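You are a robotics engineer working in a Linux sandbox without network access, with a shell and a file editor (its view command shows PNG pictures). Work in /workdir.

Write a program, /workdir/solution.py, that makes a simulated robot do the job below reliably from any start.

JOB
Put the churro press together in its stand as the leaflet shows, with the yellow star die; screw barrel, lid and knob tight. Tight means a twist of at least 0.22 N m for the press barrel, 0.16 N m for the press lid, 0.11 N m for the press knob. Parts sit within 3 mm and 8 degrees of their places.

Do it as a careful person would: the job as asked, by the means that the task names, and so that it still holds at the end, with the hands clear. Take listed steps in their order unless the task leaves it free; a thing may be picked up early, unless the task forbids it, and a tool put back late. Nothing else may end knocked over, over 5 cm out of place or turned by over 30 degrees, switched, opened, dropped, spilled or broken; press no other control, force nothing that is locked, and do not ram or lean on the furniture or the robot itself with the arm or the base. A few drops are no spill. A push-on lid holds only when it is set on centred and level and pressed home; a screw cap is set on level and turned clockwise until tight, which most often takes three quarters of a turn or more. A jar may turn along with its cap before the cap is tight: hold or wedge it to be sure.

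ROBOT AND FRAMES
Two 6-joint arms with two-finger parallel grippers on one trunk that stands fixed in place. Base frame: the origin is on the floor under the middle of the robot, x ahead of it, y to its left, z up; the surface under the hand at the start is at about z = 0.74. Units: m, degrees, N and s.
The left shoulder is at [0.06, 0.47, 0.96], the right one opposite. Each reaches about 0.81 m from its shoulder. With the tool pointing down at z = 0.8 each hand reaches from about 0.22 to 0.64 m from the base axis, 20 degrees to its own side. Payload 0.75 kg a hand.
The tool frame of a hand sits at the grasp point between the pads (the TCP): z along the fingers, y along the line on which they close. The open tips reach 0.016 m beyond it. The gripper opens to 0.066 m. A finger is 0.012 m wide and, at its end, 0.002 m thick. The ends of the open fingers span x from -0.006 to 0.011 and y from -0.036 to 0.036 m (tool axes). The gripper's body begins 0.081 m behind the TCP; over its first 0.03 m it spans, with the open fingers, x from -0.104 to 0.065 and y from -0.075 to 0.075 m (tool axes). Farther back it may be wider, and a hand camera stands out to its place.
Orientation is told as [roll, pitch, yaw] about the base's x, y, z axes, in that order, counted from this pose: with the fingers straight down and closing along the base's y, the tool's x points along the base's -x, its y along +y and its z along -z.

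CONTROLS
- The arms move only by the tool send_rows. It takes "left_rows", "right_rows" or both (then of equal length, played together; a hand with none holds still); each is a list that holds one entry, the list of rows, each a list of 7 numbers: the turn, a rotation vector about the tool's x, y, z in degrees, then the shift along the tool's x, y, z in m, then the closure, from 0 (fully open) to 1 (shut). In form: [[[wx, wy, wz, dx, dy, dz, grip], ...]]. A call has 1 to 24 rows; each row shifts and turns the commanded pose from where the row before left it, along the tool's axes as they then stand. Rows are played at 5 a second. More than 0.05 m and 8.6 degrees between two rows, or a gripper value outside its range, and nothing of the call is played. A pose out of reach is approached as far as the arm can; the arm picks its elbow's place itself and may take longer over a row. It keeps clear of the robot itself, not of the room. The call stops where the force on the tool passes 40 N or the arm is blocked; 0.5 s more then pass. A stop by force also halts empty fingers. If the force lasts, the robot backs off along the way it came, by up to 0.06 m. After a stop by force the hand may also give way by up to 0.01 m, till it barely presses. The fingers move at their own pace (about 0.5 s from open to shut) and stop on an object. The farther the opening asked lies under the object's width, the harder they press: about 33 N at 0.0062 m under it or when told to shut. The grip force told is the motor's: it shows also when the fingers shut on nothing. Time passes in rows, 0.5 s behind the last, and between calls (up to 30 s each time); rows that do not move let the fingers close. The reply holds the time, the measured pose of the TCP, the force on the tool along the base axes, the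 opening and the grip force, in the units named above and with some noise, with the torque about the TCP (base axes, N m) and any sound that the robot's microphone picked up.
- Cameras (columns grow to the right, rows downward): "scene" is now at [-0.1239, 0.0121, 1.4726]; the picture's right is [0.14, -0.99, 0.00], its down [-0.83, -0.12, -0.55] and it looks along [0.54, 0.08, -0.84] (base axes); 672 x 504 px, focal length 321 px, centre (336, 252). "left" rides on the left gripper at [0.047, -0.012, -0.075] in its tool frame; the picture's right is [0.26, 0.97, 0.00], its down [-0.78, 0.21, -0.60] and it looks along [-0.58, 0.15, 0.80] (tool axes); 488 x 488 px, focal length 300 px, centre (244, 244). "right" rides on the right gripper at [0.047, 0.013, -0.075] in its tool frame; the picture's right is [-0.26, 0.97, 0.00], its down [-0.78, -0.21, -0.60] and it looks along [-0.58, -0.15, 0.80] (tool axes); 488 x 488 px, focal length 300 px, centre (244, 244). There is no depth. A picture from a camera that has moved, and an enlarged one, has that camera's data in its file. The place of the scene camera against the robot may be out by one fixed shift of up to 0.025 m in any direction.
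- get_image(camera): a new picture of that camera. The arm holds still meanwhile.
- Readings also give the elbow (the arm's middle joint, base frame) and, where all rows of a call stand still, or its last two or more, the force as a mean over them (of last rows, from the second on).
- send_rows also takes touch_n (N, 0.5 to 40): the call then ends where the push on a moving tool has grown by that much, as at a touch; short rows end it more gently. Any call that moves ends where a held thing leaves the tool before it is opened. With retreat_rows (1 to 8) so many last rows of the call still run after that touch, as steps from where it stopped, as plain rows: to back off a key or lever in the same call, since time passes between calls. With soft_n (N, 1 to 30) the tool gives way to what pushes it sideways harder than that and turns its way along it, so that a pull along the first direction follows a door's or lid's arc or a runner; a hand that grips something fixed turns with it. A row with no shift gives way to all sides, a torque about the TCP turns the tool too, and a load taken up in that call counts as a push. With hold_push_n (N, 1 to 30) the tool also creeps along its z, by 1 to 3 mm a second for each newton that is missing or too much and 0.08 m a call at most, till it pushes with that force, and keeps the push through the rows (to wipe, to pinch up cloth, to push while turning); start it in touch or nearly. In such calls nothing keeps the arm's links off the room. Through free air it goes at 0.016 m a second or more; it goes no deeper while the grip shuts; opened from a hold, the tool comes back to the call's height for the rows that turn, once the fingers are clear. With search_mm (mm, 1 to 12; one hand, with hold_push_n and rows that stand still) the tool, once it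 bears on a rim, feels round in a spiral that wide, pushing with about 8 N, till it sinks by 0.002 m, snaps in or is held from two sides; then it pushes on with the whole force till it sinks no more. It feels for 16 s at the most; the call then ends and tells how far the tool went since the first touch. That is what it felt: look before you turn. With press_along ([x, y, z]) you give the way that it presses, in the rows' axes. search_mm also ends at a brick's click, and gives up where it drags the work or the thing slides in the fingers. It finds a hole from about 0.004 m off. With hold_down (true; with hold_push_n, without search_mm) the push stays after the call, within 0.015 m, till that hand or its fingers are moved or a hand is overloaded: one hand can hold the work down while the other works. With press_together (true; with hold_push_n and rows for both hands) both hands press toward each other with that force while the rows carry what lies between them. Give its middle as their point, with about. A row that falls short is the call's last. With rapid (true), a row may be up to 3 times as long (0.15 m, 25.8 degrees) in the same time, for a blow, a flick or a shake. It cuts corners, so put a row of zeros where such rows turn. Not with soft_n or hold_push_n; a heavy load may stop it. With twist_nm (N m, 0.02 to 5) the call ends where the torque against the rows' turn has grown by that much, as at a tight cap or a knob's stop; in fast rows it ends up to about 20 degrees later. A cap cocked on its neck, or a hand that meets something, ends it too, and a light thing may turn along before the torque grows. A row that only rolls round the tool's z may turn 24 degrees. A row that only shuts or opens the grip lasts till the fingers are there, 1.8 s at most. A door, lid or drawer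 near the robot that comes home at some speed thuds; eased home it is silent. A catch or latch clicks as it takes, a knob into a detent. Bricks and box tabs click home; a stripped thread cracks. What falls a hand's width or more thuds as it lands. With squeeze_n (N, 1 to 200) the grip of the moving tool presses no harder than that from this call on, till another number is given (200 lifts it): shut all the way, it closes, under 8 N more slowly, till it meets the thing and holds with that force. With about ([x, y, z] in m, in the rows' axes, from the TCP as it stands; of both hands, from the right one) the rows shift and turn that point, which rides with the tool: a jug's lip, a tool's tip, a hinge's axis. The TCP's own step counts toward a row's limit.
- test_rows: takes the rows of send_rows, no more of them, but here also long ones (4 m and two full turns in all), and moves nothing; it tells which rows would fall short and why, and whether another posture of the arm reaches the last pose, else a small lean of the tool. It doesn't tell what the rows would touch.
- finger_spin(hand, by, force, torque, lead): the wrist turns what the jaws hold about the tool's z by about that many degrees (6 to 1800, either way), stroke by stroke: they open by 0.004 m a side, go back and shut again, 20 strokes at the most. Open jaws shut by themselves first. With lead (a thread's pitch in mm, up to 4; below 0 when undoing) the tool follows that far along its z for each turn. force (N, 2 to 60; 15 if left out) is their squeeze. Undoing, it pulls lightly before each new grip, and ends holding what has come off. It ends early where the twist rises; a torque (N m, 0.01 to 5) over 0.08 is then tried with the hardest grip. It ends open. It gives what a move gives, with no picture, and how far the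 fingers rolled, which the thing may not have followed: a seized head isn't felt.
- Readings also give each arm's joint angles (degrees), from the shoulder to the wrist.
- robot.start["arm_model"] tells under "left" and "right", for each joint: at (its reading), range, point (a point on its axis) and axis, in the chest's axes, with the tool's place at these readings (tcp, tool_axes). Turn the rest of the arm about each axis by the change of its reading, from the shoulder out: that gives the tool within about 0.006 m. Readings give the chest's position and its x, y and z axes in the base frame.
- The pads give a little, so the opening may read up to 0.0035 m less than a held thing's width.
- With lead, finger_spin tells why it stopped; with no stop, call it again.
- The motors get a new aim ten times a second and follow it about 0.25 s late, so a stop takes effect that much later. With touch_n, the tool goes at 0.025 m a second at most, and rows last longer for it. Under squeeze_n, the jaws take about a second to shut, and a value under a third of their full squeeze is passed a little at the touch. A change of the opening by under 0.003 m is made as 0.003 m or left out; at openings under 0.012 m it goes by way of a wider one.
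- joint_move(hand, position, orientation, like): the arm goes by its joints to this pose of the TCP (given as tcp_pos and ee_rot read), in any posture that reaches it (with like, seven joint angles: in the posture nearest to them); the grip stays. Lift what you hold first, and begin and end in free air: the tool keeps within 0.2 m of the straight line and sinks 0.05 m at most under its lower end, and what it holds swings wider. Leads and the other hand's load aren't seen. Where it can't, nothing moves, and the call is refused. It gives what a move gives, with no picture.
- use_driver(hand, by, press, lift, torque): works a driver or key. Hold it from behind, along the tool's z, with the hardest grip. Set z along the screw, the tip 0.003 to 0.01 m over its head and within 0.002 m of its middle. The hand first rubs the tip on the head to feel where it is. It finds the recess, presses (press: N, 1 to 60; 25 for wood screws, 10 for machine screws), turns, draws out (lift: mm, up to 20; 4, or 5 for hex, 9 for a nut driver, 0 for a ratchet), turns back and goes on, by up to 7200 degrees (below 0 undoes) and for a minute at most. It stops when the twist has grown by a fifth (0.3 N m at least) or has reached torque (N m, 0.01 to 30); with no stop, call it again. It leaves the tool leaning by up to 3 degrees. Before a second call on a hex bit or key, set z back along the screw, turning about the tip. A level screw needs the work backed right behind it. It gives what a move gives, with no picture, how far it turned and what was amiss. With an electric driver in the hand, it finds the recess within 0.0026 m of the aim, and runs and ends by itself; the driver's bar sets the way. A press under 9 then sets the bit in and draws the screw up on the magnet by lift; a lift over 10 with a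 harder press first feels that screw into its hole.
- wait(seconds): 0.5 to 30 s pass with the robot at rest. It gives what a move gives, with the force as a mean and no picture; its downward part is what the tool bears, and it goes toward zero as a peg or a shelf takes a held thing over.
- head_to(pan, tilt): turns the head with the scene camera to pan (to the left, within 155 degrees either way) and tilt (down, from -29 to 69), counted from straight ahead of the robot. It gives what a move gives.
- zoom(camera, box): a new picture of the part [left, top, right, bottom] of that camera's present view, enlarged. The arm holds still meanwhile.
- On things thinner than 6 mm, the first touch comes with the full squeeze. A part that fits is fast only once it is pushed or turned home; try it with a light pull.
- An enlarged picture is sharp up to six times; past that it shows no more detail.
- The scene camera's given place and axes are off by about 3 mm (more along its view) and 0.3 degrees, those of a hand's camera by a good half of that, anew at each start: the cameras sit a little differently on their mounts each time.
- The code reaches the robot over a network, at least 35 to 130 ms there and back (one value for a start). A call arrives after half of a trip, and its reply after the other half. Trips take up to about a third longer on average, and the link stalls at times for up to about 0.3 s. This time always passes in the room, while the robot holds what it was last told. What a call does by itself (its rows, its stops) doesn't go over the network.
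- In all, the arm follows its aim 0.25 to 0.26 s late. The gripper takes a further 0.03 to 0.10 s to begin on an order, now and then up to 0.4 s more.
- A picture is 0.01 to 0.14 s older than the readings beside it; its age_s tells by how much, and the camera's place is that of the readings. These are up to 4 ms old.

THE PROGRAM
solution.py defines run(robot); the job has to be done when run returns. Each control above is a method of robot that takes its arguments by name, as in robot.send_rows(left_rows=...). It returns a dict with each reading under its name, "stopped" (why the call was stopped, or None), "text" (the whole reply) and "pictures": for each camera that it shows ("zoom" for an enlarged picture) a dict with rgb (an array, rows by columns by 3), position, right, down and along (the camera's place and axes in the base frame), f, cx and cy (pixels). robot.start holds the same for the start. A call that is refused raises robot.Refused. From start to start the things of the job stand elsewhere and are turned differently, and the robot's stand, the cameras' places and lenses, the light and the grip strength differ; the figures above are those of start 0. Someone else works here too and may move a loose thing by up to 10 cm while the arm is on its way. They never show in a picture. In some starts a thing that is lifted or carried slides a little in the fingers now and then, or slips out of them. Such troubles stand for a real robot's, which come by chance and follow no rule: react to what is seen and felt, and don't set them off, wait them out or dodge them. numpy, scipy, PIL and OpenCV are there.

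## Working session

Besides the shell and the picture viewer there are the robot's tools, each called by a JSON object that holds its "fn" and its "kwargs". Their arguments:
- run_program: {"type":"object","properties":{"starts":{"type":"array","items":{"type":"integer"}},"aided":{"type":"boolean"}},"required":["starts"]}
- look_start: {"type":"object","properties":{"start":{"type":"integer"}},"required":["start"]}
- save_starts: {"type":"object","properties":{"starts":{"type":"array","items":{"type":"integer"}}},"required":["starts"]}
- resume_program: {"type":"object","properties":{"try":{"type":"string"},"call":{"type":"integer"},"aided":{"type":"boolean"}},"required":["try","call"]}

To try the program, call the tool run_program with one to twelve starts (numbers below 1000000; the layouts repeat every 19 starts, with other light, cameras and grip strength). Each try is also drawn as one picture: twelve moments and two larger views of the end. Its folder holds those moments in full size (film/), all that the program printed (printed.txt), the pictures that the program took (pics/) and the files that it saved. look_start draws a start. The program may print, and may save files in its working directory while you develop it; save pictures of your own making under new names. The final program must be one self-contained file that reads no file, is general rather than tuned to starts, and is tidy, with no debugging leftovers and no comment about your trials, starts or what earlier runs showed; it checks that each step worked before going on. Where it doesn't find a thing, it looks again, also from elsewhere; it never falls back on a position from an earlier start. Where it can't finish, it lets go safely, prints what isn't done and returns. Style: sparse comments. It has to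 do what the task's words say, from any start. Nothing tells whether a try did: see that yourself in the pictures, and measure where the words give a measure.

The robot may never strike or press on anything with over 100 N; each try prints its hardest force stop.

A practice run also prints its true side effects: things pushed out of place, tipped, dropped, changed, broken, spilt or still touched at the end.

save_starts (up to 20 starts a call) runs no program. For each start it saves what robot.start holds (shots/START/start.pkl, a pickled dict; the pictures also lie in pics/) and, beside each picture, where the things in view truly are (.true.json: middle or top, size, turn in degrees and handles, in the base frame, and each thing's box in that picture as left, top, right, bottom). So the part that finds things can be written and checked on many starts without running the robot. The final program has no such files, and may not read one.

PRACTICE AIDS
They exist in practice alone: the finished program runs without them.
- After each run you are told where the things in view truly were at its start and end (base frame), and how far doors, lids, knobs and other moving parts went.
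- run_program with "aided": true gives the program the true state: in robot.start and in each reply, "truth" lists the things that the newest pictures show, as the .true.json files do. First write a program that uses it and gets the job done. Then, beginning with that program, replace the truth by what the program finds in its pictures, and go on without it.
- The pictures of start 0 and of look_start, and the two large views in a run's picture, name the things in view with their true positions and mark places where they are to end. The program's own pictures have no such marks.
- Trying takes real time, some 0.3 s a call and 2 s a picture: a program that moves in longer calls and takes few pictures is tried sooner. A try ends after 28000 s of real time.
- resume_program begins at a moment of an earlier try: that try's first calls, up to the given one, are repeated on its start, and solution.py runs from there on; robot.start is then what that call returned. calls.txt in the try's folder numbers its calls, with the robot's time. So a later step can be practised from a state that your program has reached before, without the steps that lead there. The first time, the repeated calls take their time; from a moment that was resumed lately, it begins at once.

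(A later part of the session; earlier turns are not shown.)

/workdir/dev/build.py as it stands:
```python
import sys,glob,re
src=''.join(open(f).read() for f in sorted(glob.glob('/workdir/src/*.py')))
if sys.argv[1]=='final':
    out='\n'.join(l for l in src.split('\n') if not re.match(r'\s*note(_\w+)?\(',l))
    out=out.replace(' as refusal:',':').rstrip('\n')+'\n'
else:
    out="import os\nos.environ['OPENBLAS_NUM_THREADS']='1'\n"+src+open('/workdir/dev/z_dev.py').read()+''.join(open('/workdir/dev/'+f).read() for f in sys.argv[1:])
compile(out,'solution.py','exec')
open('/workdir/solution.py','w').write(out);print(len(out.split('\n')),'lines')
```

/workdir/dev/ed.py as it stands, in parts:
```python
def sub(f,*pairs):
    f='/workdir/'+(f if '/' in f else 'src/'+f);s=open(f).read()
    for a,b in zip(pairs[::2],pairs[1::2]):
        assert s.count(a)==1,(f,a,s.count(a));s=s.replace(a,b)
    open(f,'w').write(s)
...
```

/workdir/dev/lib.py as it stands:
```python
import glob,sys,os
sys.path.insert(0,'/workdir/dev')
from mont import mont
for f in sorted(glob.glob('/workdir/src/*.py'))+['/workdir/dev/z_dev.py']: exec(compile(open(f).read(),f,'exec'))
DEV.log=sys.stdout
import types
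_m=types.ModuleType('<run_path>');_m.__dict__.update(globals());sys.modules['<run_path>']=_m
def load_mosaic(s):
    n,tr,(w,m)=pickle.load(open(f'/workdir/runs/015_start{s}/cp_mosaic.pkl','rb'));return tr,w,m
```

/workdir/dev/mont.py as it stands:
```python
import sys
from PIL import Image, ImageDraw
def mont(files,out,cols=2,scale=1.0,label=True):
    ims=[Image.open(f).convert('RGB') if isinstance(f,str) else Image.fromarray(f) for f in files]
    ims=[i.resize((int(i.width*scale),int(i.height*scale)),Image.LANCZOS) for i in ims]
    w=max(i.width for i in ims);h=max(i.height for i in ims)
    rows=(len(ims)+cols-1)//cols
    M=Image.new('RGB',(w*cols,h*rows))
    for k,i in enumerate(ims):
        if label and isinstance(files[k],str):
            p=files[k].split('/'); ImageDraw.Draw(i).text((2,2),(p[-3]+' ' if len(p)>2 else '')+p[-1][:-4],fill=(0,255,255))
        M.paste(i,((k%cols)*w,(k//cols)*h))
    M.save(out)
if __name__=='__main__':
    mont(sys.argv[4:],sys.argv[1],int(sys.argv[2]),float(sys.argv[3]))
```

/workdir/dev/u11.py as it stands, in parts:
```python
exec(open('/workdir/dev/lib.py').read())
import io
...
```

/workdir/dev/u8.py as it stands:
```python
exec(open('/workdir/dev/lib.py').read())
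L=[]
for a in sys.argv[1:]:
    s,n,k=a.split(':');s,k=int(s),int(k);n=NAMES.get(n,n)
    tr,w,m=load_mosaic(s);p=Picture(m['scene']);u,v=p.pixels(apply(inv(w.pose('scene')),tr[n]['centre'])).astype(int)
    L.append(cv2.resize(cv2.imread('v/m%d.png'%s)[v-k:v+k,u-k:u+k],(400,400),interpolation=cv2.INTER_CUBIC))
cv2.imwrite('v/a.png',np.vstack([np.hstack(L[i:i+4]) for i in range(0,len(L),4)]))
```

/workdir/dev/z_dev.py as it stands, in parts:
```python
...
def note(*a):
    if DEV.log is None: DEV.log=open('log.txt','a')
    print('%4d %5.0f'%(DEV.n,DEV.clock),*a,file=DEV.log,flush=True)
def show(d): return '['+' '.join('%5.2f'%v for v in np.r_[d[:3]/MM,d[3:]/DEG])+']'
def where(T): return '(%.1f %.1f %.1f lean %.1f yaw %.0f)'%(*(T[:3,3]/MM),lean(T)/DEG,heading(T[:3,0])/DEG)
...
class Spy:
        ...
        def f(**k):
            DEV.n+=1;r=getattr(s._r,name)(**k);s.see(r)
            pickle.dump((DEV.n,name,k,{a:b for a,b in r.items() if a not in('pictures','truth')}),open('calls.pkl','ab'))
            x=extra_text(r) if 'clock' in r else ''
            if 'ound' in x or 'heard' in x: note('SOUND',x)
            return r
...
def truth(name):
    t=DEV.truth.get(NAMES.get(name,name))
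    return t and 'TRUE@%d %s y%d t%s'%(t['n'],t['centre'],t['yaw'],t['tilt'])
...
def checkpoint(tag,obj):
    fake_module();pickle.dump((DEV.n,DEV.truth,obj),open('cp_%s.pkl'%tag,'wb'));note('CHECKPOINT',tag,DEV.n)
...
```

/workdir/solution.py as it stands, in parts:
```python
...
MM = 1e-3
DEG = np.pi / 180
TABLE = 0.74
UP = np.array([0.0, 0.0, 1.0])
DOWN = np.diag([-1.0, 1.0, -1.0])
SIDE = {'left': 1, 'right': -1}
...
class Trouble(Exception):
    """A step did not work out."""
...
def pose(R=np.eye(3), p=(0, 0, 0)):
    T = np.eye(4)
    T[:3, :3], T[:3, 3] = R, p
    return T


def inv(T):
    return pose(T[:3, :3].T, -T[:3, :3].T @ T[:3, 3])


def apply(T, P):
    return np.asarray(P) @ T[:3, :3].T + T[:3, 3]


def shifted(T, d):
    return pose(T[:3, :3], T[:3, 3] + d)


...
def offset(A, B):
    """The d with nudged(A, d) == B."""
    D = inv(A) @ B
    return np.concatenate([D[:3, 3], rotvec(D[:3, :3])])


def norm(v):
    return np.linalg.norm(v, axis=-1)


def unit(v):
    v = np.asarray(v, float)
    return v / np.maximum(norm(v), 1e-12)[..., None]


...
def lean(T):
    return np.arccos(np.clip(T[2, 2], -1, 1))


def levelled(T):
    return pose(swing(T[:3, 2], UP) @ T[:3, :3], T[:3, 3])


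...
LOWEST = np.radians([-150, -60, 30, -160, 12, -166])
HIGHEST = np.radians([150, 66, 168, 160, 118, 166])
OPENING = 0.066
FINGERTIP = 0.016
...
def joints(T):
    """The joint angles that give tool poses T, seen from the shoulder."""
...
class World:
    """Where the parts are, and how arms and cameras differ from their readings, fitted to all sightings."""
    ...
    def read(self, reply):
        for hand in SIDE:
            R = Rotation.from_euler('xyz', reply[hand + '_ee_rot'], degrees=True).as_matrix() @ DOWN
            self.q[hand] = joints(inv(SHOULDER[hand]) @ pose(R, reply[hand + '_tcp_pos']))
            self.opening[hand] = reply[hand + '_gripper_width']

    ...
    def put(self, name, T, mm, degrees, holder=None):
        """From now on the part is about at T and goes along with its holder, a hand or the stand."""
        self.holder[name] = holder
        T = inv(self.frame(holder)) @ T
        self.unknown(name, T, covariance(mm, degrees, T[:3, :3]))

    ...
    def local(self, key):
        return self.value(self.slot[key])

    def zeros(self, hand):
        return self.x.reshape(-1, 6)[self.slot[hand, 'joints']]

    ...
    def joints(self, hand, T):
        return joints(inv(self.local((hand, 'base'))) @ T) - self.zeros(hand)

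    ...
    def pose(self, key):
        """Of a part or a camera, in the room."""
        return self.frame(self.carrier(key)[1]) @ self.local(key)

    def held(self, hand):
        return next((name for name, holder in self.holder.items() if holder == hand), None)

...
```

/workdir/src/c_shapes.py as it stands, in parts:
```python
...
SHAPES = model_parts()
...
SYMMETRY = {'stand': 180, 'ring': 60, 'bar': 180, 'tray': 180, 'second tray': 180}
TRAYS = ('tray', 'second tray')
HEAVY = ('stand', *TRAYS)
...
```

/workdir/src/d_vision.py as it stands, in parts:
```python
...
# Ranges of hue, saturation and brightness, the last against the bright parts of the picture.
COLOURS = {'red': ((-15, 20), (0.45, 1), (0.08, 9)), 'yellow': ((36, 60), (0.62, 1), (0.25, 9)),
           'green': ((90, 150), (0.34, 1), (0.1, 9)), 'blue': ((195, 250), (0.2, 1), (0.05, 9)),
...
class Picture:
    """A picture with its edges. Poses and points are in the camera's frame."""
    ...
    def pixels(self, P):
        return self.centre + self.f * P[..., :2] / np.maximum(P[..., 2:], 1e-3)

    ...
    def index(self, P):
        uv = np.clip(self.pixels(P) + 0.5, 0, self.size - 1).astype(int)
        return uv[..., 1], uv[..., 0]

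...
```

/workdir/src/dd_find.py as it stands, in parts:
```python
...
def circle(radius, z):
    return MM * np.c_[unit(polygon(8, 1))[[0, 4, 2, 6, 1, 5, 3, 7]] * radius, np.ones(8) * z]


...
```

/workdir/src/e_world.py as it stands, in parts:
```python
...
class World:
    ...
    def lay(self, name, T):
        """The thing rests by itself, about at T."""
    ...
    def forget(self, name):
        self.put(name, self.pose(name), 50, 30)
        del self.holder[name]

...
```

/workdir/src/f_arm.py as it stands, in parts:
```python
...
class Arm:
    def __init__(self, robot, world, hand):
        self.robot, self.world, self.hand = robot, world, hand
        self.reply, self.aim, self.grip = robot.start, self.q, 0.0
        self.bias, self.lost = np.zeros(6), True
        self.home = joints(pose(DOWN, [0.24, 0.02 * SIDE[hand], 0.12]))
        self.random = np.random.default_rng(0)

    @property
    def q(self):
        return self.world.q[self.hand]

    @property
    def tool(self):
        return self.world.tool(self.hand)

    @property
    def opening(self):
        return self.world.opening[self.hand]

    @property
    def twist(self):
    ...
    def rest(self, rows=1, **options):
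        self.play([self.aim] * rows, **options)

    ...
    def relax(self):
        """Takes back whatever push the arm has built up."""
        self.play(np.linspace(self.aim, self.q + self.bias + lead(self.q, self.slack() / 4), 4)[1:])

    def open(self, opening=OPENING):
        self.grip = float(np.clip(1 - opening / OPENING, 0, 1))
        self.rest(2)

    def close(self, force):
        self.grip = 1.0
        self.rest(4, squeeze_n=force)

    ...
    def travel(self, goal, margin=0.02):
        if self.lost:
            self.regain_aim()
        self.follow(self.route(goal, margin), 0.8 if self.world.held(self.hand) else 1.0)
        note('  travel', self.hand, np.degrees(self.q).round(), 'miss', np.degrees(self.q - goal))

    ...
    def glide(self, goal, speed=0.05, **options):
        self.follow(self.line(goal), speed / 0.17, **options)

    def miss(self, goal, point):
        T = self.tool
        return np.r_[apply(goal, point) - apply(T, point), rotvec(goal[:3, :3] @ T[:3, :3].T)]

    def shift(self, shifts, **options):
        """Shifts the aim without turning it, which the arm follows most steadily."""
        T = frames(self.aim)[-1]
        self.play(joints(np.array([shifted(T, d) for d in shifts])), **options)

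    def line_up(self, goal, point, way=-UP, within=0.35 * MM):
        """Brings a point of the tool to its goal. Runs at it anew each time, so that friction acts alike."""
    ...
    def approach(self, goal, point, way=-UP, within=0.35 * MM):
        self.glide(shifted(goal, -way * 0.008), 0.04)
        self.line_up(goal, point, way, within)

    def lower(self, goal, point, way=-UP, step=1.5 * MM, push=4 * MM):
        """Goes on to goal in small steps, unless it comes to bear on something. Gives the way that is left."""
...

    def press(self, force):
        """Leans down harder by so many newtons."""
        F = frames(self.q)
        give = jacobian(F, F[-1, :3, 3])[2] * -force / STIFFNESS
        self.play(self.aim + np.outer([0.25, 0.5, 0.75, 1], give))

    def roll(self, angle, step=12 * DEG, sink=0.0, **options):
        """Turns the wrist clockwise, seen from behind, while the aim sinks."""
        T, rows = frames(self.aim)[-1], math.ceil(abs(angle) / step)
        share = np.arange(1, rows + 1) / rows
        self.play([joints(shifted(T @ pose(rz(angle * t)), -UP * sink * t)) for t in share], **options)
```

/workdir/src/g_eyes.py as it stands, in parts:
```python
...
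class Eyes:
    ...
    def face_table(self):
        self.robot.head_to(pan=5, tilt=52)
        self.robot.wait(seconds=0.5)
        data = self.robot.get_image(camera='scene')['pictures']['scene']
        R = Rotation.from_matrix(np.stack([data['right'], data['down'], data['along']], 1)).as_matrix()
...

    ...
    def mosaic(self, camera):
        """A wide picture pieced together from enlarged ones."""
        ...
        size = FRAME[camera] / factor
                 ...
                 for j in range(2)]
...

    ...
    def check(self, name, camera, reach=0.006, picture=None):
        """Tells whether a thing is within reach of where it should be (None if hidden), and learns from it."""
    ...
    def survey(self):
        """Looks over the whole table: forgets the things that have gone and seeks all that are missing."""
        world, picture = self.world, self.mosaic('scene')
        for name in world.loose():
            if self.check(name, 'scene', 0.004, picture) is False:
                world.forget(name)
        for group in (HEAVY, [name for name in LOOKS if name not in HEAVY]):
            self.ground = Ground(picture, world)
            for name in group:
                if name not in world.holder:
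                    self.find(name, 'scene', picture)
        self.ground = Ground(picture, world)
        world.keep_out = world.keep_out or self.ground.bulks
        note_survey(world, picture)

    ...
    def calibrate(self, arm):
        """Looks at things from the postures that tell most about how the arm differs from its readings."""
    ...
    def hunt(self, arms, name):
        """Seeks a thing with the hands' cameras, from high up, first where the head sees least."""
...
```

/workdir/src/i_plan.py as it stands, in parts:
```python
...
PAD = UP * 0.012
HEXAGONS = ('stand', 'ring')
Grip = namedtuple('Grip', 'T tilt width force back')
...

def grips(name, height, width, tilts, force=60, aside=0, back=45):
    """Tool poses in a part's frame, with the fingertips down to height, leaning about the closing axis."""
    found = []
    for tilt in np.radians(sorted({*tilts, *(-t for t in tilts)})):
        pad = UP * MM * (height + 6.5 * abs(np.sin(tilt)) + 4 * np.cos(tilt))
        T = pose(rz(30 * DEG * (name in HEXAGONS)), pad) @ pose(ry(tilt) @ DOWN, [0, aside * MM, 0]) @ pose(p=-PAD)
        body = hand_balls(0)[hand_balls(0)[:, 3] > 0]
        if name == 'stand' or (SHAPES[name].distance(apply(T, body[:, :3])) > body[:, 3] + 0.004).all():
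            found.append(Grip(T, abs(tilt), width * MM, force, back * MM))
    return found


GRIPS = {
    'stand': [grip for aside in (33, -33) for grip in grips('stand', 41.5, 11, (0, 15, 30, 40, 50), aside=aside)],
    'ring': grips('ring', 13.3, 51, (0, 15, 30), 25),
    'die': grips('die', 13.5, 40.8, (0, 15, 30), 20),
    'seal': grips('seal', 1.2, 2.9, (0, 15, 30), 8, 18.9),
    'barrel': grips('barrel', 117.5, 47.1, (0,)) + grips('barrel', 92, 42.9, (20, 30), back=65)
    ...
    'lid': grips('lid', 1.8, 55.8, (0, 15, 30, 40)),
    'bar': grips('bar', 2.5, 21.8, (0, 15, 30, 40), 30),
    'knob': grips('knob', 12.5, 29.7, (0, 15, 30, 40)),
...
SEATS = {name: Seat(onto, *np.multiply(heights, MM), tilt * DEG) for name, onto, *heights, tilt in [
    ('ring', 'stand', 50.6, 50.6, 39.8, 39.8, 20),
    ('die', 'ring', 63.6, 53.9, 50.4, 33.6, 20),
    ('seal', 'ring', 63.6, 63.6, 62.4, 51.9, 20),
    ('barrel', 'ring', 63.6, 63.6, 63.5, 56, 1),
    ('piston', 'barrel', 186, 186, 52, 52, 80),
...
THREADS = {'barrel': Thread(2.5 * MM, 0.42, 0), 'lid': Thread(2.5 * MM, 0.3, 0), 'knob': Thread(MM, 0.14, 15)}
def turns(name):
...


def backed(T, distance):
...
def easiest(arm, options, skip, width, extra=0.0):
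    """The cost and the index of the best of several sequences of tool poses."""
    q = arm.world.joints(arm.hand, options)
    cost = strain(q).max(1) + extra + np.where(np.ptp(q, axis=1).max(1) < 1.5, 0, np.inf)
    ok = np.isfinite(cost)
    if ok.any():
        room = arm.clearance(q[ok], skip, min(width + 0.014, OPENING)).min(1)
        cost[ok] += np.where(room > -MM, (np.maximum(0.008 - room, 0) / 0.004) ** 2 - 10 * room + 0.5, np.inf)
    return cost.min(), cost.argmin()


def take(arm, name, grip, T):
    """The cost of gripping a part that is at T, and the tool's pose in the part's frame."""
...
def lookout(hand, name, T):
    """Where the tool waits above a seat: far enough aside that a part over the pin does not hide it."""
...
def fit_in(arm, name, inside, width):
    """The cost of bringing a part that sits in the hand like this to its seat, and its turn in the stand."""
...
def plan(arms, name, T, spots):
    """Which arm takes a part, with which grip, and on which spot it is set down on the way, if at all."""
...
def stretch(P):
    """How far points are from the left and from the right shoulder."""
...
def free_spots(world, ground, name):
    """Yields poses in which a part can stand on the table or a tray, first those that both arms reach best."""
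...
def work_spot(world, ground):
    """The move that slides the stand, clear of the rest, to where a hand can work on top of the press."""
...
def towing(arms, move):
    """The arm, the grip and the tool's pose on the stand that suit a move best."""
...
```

```bash
cd /workdir && cat > src/j_job.py <<'E'
# ----------------------------------------------------------------- the job

class Job:
    def __init__(self, robot):
        self.robot, self.world = robot, World()
        self.world.read(robot.start)
        self.arms = [Arm(robot, self.world, hand) for hand in SIDE]
        self.eyes = Eyes(robot, self.world)
        self.turned = {}

    # ---- finding and fetching

    def park(self, but=None):
        for arm in self.arms:
            if arm is not but:
                arm.park()

    def prepare(self):
        self.park()
        if self.eyes.ground is None:
            self.eyes.face_table()
            self.eyes.survey()
        for name in ('stand', *TALL):
            self.locate(name)
        for arm in self.arms:
            self.eyes.calibrate(arm)
            arm.park()
            note('CAL', np.degrees(self.world.zeros(arm.hand)))

    def locate(self, name):
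        """Makes sure of where a thing is."""
        world, eyes = self.world, self.eyes
        if name in world.holder:
            if eyes.check(name, 'scene') is not False:
                return
            world.forget(name)
        self.park()
        eyes.survey()
        if name not in world.holder:
            eyes.hunt(self.arms, name)

    def hover(self, arm, name, G, back):
        """Waits over a part and looks at it; tells whether it still is where it was."""
        world, before = self.world, self.world.pose(name)
        self.park(but=arm)
        arm.open()
        arm.travel(world.joints(arm.hand, backed(before @ G, back)))
        if not (self.eyes.check(name, arm.hand, 0.015) or world.holder[name] and self.eyes.check(name, 'scene')):
            world.forget(name)
            raise Trouble(f'the {name} is not where it was')
        moved = offset(before, world.pose(name))
        return norm(moved[:3]) < 0.008 and norm(moved[3:]) < 12 * DEG

    def seize(self, arm, name, grip, goal):
        arm.open(grip.width + GAPE)
        overlap = np.clip(SHAPES[name].height - apply(grip.T, UP * FINGERTIP)[2], 0, 0.012)
        arm.glide(backed(goal, overlap + 0.004))
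        arm.line_up(goal, PAD, goal[:3, 2], 0.8 * MM)
        arm.close(grip.force)
        note('CLOSED', name, '%.1f' % (arm.opening / MM), arm.reply[arm.hand + '_grip_force'], show(arm.miss(goal, PAD)))
        if not 0.65 * grip.width - MM < arm.opening < grip.width + 0.003:
            raise Trouble(f'the fingers missed the {name}')

    def take_hold(self, arm, name, grip, goal):
        T = self.world.pose(name)
        self.seize(arm, name, grip, goal)
        centring = arm.miss(goal, PAD)[:3] @ arm.tool[:3, 1] * arm.tool[:3, 1]
        give = ([2.5, 1.5, 0.7], [2, 2, 1]) if name == 'seal' else ([0.8, 0.6, 0.6], 0.8)
        self.world.put(name, shifted(T, -centring), *give, arm.hand)

    def still_held(self, arm, name):
        if not arm.gripping or not (self.eyes.check(name, arm.hand) or self.eyes.check(name, 'scene', 0.012)):
            raise Trouble(f'the {name} has slipped')
        note('  in hand', name, '%.1f' % (arm.opening / MM), where(pose(DOWN) @ self.world.local(name)), truth(name))

    def pick(self, arm, name, grip):
        world = self.world
        for _ in range(3):
            cost, G = take(arm, name, grip, world.pose(name))
            if not np.isfinite(cost):
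                raise Trouble(f'the {name} is out of reach')
            if self.hover(arm, name, G, grip.back):
                break
        note('PICK', name, where(world.pose(name)), truth(name))
        self.take_hold(arm, name, grip, world.pose(name) @ G)
        arm.glide(shifted(arm.tool, UP * 0.04))
        self.still_held(arm, name)

    def let_go(self, arm, back):
        arm.relax()
        arm.open(arm.opening + GAPE)
        arm.glide(backed(arm.tool, back))

    def set_down(self, arm, name, spots):
        world = self.world
        grip = Grip(inv(world.local(name)), 0, arm.opening, 0, GRIPS[name][-1].back)
        ways = [(*take(arm, name, grip, spot), spot) for spot in spots]
        cost, G, spot = min(ways, key=lambda way: way[0], default=[np.inf] * 3)
        if not np.isfinite(cost):
            raise Trouble(f'there is no room to set the {name} down')
        spot = spot @ G @ world.local(name)
        arm.travel(world.joints(arm.hand, shifted(spot, UP * 0.035) @ inv(world.local(name))))
        self.eyes.check(name, 'scene')
        self.still_held(arm, name)
        goal, foot = spot @ inv(world.local(name)), world.local(name)[:3, 3]
        arm.approach(shifted(goal, UP * 0.004), foot, within=2 * MM)
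        arm.lower(shifted(goal, -UP * 0.004), foot, push=2.5 * MM)
        world.put(name, pose(spot[:3, :3], [*world.pose(name)[:2, 3], spot[2, 3]]), [2, 2, 0.5], [0.5, 0.5, 3])
        self.let_go(arm, grip.back)
        note('SET DOWN', name, where(world.pose(name)), truth(name))

    def fetch(self, name):
        """Gets a part into the hand that can fit it."""
        world = self.world
        for _ in range(3):
            for other in dict.fromkeys((*TALL, name)):
                if not world.holder.get(other):
                    self.locate(other)
            arm, grip, spot = plan(self.arms, name, world.pose(name), free_spots(world, self.eyes.ground, name))
            self.pick(arm, name, grip)
            if spot is None:
                return arm, grip
            self.set_down(arm, name, [spot])
        raise Trouble(f'the {name} does not come within reach')

    def bring_stand(self):
        """Slides the stand by its collar to where the hands can work."""
        world = self.world
        self.locate('stand')
        move = work_spot(world, self.eyes.ground)
        if not move.any():
            return
        arm, grip, G = towing(self.arms, move)
        if not self.hover(arm, 'stand', G, grip.back):
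            raise Trouble('the stand is not where it was')
        goal = world.pose('stand') @ G
        self.seize(arm, 'stand', grip, goal)
        try:
            arm.tow(shifted(goal, move), PAD)
        finally:
            world.lay('stand', arm.tool @ inv(G))
        self.let_go(arm, grip.back)
        arm.park()
        self.eyes.survey()
        note('TOWED', where(world.pose('stand')), truth('stand'))
        raise_again = norm(work_spot(world, self.eyes.ground))
        note('  further move', raise_again)

    # ---- fitting

    def insert(self, arm, name, grip):
        """Lowers a held part onto its seat, or onto the start of its thread."""
        world, eyes, seat = self.world, self.eyes, SEATS[name]
        eyes.check(seat.onto, 'scene')
        for attempt in range(6):
            cost, turn = fit_in(arm, name, world.local(name), grip.width)
            if not np.isfinite(cost):
                raise Trouble(f'the {name} sits badly in the hand')
            T = world.pose('stand') @ turn @ inv(world.local(name))
            arm.travel(world.joints(arm.hand, lookout(arm.hand, name, T)))
            if not any([eyes.check('stand', camera) for camera in ('scene', arm.hand)]):
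                raise Trouble('the stand is not where it was')
            for camera in ('scene', arm.hand) if seat.onto != 'stand' else ():
                eyes.check(seat.onto, camera)
            eyes.check(name, 'scene')
            self.still_held(arm, name)

            inside, onto = world.local(name), world.pose(seat.onto)
            mouth = apply(onto, UP * (TABLE + seat.entry - onto[2, 3]))[:2]
            mouth += 0.25 * MM * attempt * (attempt > 1) * np.array([np.cos(2.4 * attempt), np.sin(2.4 * attempt)])
            base = pose((world.pose('stand') @ turn)[:3, :3], [*mouth, TABLE]) @ inv(inside)
            left = self.sink(arm, name, base, inside[:3, 3])
            note('SUNK', name, 'left %.1f' % (left / MM), where(inv(world.pose('stand')) @ world.pose(name)))
            if left < 2.5 * MM:
                return
            arm.glide(shifted(base, UP * (seat.over + 0.015)), 0.03)
        raise Trouble(f'the {name} does not go into its place')

    def sink(self, arm, name, base, foot):
        """Gives how far above its mark the part has come to rest."""
        seat = SEATS[name]
        arm.glide(shifted(base, UP * (seat.over + 0.016)))
        arm.approach(shifted(base, UP * (seat.entry + 0.003)), foot)
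        if seat.entry - seat.release > 0.02:
            if arm.lower(shifted(base, UP * (seat.entry - 0.008)), foot) > 0.002:
                return seat.entry - seat.release
            arm.glide(shifted(base, UP * (seat.release + 0.007)), 0.025)
        beyond = 0.0 if seat.release - seat.rest > 0.01 else 0.003
        return arm.lower(shifted(base, UP * (seat.release - beyond)), foot) - beyond

    def leave(self, arm, name, back):
        """Lets go of a part that should now stand on the press's axis."""
        world, height = self.world, SEATS[name].rest
        if name in THREADS:
            height += max(self.thread_left(name), 0) * THREADS[name].pitch / (2 * np.pi)
        T = levelled(inv(world.pose('stand')) @ world.pose(name))
        T[:3, 3] = [*T[:2, 3] * (0.6 if name in ('bar', 'knob') else 0), height]
        world.put(name, world.pose('stand') @ T, [0.5, 0.5, 1.5] if height < 0.2 else 1.2, [0.8, 0.8, 3], 'stand')
        self.let_go(arm, back)

    def height_error(self, arm, name):
        """How far a part of the press is seen to stand above its place."""
        if not any([self.eyes.check(name, camera) for camera in (arm.hand, 'scene')]):
            arm.park()
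            if not self.eyes.check(name, 'scene', 0.015):
                self.world.forget(name)
                raise Trouble(f'the {name} is not in the press')
        T = self.world.local(name)
        note('SITS', name, where(T), truth(name))
        return T[2, 3] - SEATS[name].rest

    # ---- screwing

    def thread_left(self, name):
        """The angle that a thread should still have to go."""
        return (SEATS[name].release - SEATS[name].rest) / THREADS[name].pitch * 2 * np.pi - self.turned[name]

    def regrip(self, arm, name):
        """Grips a part of the press from straight above, with the wrist wound back."""
        world, grip = self.world, next(grip for grip in GRIPS[name] if not grip.tilt)
        G = turns(name) @ grip.T
        q = world.joints(arm.hand, backed(levelled(world.pose(name)) @ G, 0.02))
        best = abs(q[:, 5] - LOWEST[5] - 11 * DEG).argmin()
        if abs(q[best] - arm.q)[:5].max() < 0.2:
            arm.roll(q[best, 5] - arm.q[5], 20 * DEG)
            self.eyes.check(name, arm.hand)
        else:
            self.hover(arm, name, G[best], SEATS[name].over - SEATS[name].rest + 0.02)
        note('REGRIP', name, where(world.local(name)), truth(name))
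        self.take_hold(arm, name, grip, levelled(world.pose(name)) @ G[best])

    def stroke(self, arm, name, idle):
        """Screws as far as the wrist goes; tells whether the thread is tight. Notes its free twist in idle."""
        (pitch, twist, push), firm = THREADS[name], 0
        if push:
            arm.press(push + 7 * (self.thread_left(name) < 0))
        while firm < 3 and arm.q[5] < HIGHEST[5] - 6 * DEG:
            load = -arm.twist - np.median(idle)
            step = np.clip(self.thread_left(name) - 50 * DEG, 5 * DEG, 80 * DEG)
            step = min(step if load < 0.13 else (4 if push else 0.5 if firm else 1.5) * DEG,
                       HIGHEST[5] - 4 * DEG - arm.q[5])
            arm.roll(step, 8 * DEG, pitch * step / (2 * np.pi), twist_nm=0.6)
            self.turned[name] += step
            if self.thread_left(name) > 0:
                idle.append(-arm.twist)
            firm = firm + 1 if -arm.twist - np.median(idle) > twist else 0
            note('  screw', name, '%.0f twist %.2f lag %.2f' % (self.turned[name] / DEG, arm.twist, (arm.aim - arm.q)[5] / DEG), where(inv(self.world.pose('stand')) @ self.world.pose(name)), arm.reply[arm.hand + '_wrist_force'])
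        return firm == 3

    def tighten(self, arm, name):
        idle, tight = [0.06], False
        while not tight:
            if self.thread_left(name) < -4 * np.pi:
                self.turned[name] -= 4 * np.pi
                raise Trouble(f'the {name} does not get tight')
            if self.world.held(arm.hand) != name:
                self.regrip(arm, name)
            tight = self.stroke(arm, name, idle)
            self.leave(arm, name, 0.04 if tight else 0.018)
        note('TIGHT', name, 'idle %.2f' % np.median(idle))

    # ---- the steps

    def nearest_arm(self):
        return self.arms[stretch(self.world.pose('stand')[:3, 3]).argmin()]

    def mount(self, name):
        world, arm = self.world, self.nearest_arm()
        self.locate('stand')
        if world.holder.get(name) != 'stand':
            self.turned.pop(name, None)
            arm, grip = self.fetch(name)
            self.insert(arm, name, grip)
            if name in THREADS:
                self.turned[name] = 0.0
            else:
                self.leave(arm, name, grip.back)
        if name in THREADS:
            self.tighten(arm, name)
        arm.open()
        if abs(self.height_error(arm, name)) > 2.5 * MM or lean(world.local(name)) > 6 * DEG:
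            raise Trouble(f'the {name} does not sit right')

    def recover(self):
        """Empties the hands safely and takes them out of the way."""
        world = self.world
        for arm in self.arms:
            name = world.held(arm.hand)
            if name in self.turned:
                self.leave(arm, name, 0.02)
            elif name and arm.gripping:
                over = SEATS[name].over + TABLE + 0.015 - world.pose(name)[2, 3]
                if norm((world.pose(name) - world.pose('stand'))[:2, 3]) < 0.02 and over > 0:
                    arm.glide(shifted(arm.tool, UP * over), 0.03)
                self.set_down(arm, name, free_spots(world, self.eyes.ground, name))
            elif arm.grip:
                if name:
                    world.forget(name)
                self.let_go(arm, 0.03)
                arm.open()
        self.park()

    def persist(self, step, *arguments):
        """Does a step; after a mishap tidies up, looks again and tries anew."""
        for attempt in range(6):
            try:
                if attempt:
                    self.recover()
                    self.eyes.survey()
                return step(*arguments)
            except (Trouble, self.robot.Refused) as trouble:
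                note_trouble(trouble)
                if attempt == 5:
                    raise Trouble(trouble) from None
                print(f'Trying again: {trouble}.')


def run(robot):
    job = Job(robot)
    to_do = list(SEATS)
    try:
        job.persist(job.prepare)
        job.persist(job.bring_stand)
        while to_do:
            job.persist(job.mount, to_do[0])
            to_do.pop(0)
    except Trouble as trouble:
        print(f'Stopped: {trouble}. Not fitted: {", ".join(to_do)}.')
    job.recover()
E
cat > /tmp/e.py <<'E'
import sys;sys.path.insert(0,'/workdir/dev')
from ed import *
sub('c_shapes.py',"TRAYS = (","TALL = ('barrel', 'piston')\nTRAYS = (")
sub('i_plan.py',"HEXAGONS = ","GAPE = 0.018\nHEXAGONS = ","min(width + 0.014, OPENING)","min(width + GAPE, OPENING)",
"force=60, aside=0, back=45):","force=60, aside=0, along=0, back=45):",
"pad = UP * MM * (height + 6.5 * abs(np.sin(tilt)) + 4 * np.cos(tilt))","pad = MM * np.array([along, 0, height + 6.5 * abs(np.sin(tilt)) + 4 * np.cos(tilt)])",
"    'bar': grips('bar', 2.5, 21.8, (0, 15, 30, 40), 30),","    'bar': [grip for along in (20, 45) for grip in grips('bar', 2.5, 21.8, (0, 15, 30, 40), 30, along=along)\n            + grips('bar', 2.5, 21.8, (0, 15, 30, 40), 30, along=-along)],")
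sub('f_arm.py',"""    @property
    def twist(self):""","""    @property
    def gripping(self):
        return self.grip == 1 and self.opening > MM

    @property
    def twist(self):""","""    def press(self, force):""",'''    def tow(self, goal, point):
        """Pulls something along the table until a point of the tool is at its goal."""
        way, lag = unit(self.miss(goal, point)[:3] * [1, 1, 0]), np.zeros(3)
        self.shift([UP * 0.005])
        while (left := self.miss(goal, point)[:3] * [1, 1, 0]) @ way > 0.003:
            if norm(lag) > 0.055:
                raise Trouble('the stand does not slide')
            step = unit(left) * min(0.015, norm(left))
            self.shift(np.outer([0.25, 0.5, 0.75, 1], step))
            lag += step - left + self.miss(goal, point)[:3] * [1, 1, 0]
            note('    tow', show(self.miss(goal, point)), lag / MM, self.reply[self.hand + '_wrist_force'], self.opening)
            if not self.gripping:
                raise Trouble('the fingers slid off the stand')

    def press(self, force):''')
sub('g_eyes.py',"""        world, picture = self.world, self.mosaic('scene')
""","""        if 'scene' not in self.world.slot:
            self.face_table()
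        world, picture = self.world, self.mosaic('scene')
""")
sub('j_job.py',"            self.eyes.face_table()\n","")
E
python3 /tmp/e.py
cat >> dev/z_dev.py <<'E'
def note_trouble(t): note('TROUBLE',t,'@',' > '.join('%s:%d'%(f.name,f.lineno) for f in traceback.extract_tb(t.__traceback__)[1:]))
E
cat > dev/x9.py <<'E'
real_run,real_persist=run,Job.persist
def persist(self,step,*a):
    note('STEP',step.__name__,*a,'cpu %.0f'%time.process_time());real_persist(self,step,*a);checkpoint('_'.join([step.__name__,*a]),self)
Job.persist=persist
def run(robot):
    try: real_run(Spy(robot))
    except Exception: note(traceback.format_exc());print(traceback.format_exc()[-400:])
    note('END cpu %.0f'%time.process_time())
E
export OPENBLAS_NUM_THREADS=1; python3 dev/u11.py 10 | grep "bar"; python3 dev/build.py x9.py; python3 -m pyflakes solution.py 2>&1 | head; python3 --version
```

```text
   0     0 PLAN barrel right tilt 60 cost 7.3 (direct inf, first 1.1 last 0.2) (415.5 69.0 740.0 lean 0.0 yaw 0)
   0     0 PLAN bar left tilt 40 cost inf (direct inf, first inf last 0.1) False
bar FAIL Trouble('no arm can bring the bar')
1836 lines
python3.13: No module named pyflakes
Python 3.13.15
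```

```bash
cd /workdir && export OPENBLAS_NUM_THREADS=1; cat > /tmp/t.py <<'E'
exec(open('/workdir/dev/lib.py').read())
w,g=pickle.load(open('/tmp/sv10.pkl','rb'))
for n in w.holder: print(n,where(w.pose(n)))
E
python3 /tmp/t.py; python3 dev/u7.py 10 >/dev/null; python3 dev/u8.py 10:bar:200; python3 -c "
import cv2
a=cv2.imread('/workdir/v/m10.png');cv2.imwrite('/workdir/v/a.png',cv2.resize(a[520:860,700:1400],None,fx=1.6,fy=1.6))"
```

```text
stand (332.0 151.9 740.0 lean 0.0 yaw 111)
tray (327.1 385.6 740.0 lean 0.0 yaw 90)
second tray (327.5 -91.9 740.0 lean 0.0 yaw 90)
piston (201.5 -116.3 749.5 lean 0.7 yaw 0)
barrel (244.0 3.5 768.4 lean 89.0 yaw 83)
ring (372.4 324.7 746.8 lean 0.1 yaw 30)
lid (372.3 -94.4 749.8 lean 0.4 yaw 0)
die (284.5 386.5 745.7 lean 0.1 yaw -0)
seal (375.1 437.4 750.3 lean 0.4 yaw -0)
bar (217.7 22.0 739.3 lean 0.6 yaw 91)
green die (285.2 306.3 745.3 lean 0.2 yaw -0)
white die (282.8 465.4 748.3 lean 0.1 yaw 0)
knob (412.9 -211.0 745.4 lean 0.7 yaw 0)
```

View /workdir/v/a.png

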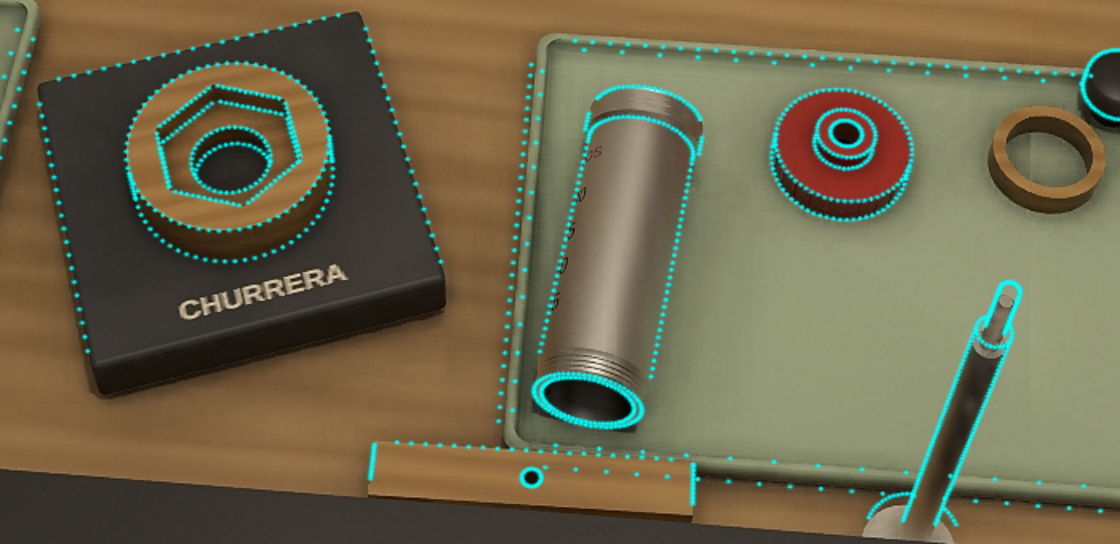

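```bash
cd /workdir && export OPENBLAS_NUM_THREADS=1; cat > /tmp/t.py <<'E'
exec(open('/workdir/dev/lib.py').read())
tr,w,m=load_mosaic(3);p=Picture(m['scene']);C=w.pose('scene')
L=[]
xs=np.arange(.18,.27,.0005);P=np.c_[xs,0*xs+.25,0*xs+TABLE];v=p.hsv[p.index(apply(inv(C),P))][:,2];x0=xs[np.diff(v).argmax()];print(x0,C[:3,3])
for h in SIDE:
    q=Picture(m[h]);img=q.rgb.copy()
    for z,col in((.80,(255,0,0)),(.82,(0,255,0)),(.833,(0,255,255)),(.845,(255,0,255))):
        x=C[0,3]+(x0-C[0,3])*(C[2,3]-z)/(C[2,3]-TABLE);print(z,x)
        for u in q.pixels(apply(inv(w.pose(h)),np.array([[x,y,z] for y in np.arange(-.7,.7,.01)]))):
            if abs(u).max()<3000: cv2.circle(img,tuple(u.astype(int).tolist()),1,col,-1)
    L.append(img)
cv2.imwrite('v/a.png',np.hstack(L)[...,::-1])
E
python3 /tmp/t.py
```

```text
0.22000000000000003 [-0.13  0.01  1.47]
0.8 0.19113104971696127
0.82 0.18150806628928173
0.833 0.17525312706128998
0.845 0.16947933700468226
0.8 0.19113104971696127
0.82 0.18150806628928173
0.833 0.17525312706128998
0.845 0.16947933700468226
```

View /workdir/v/a.png

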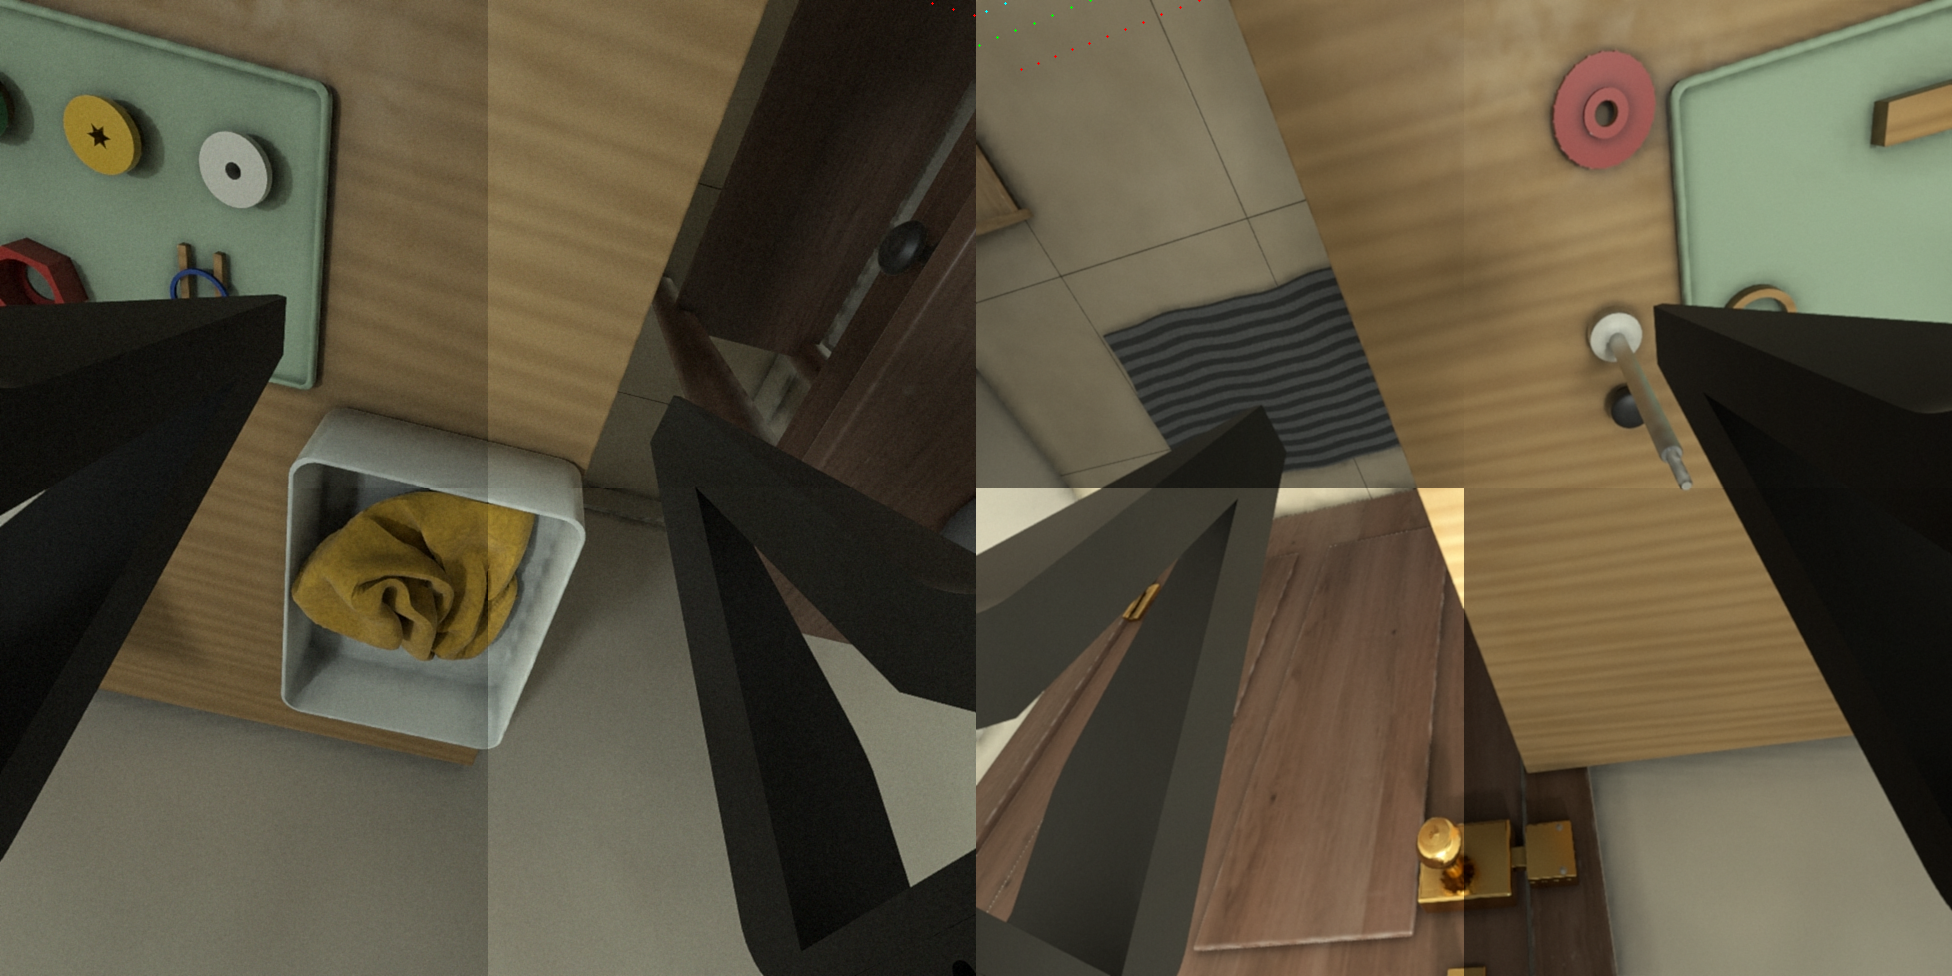

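```bash
cd /workdir && sed -i "s/'red': ((-15, 20), (0.45, 1)/'red': ((-15, 20), (0.35, 1)/" src/d_vision.py && python3 dev/build.py x9.py
```

```text
1836 lines
```

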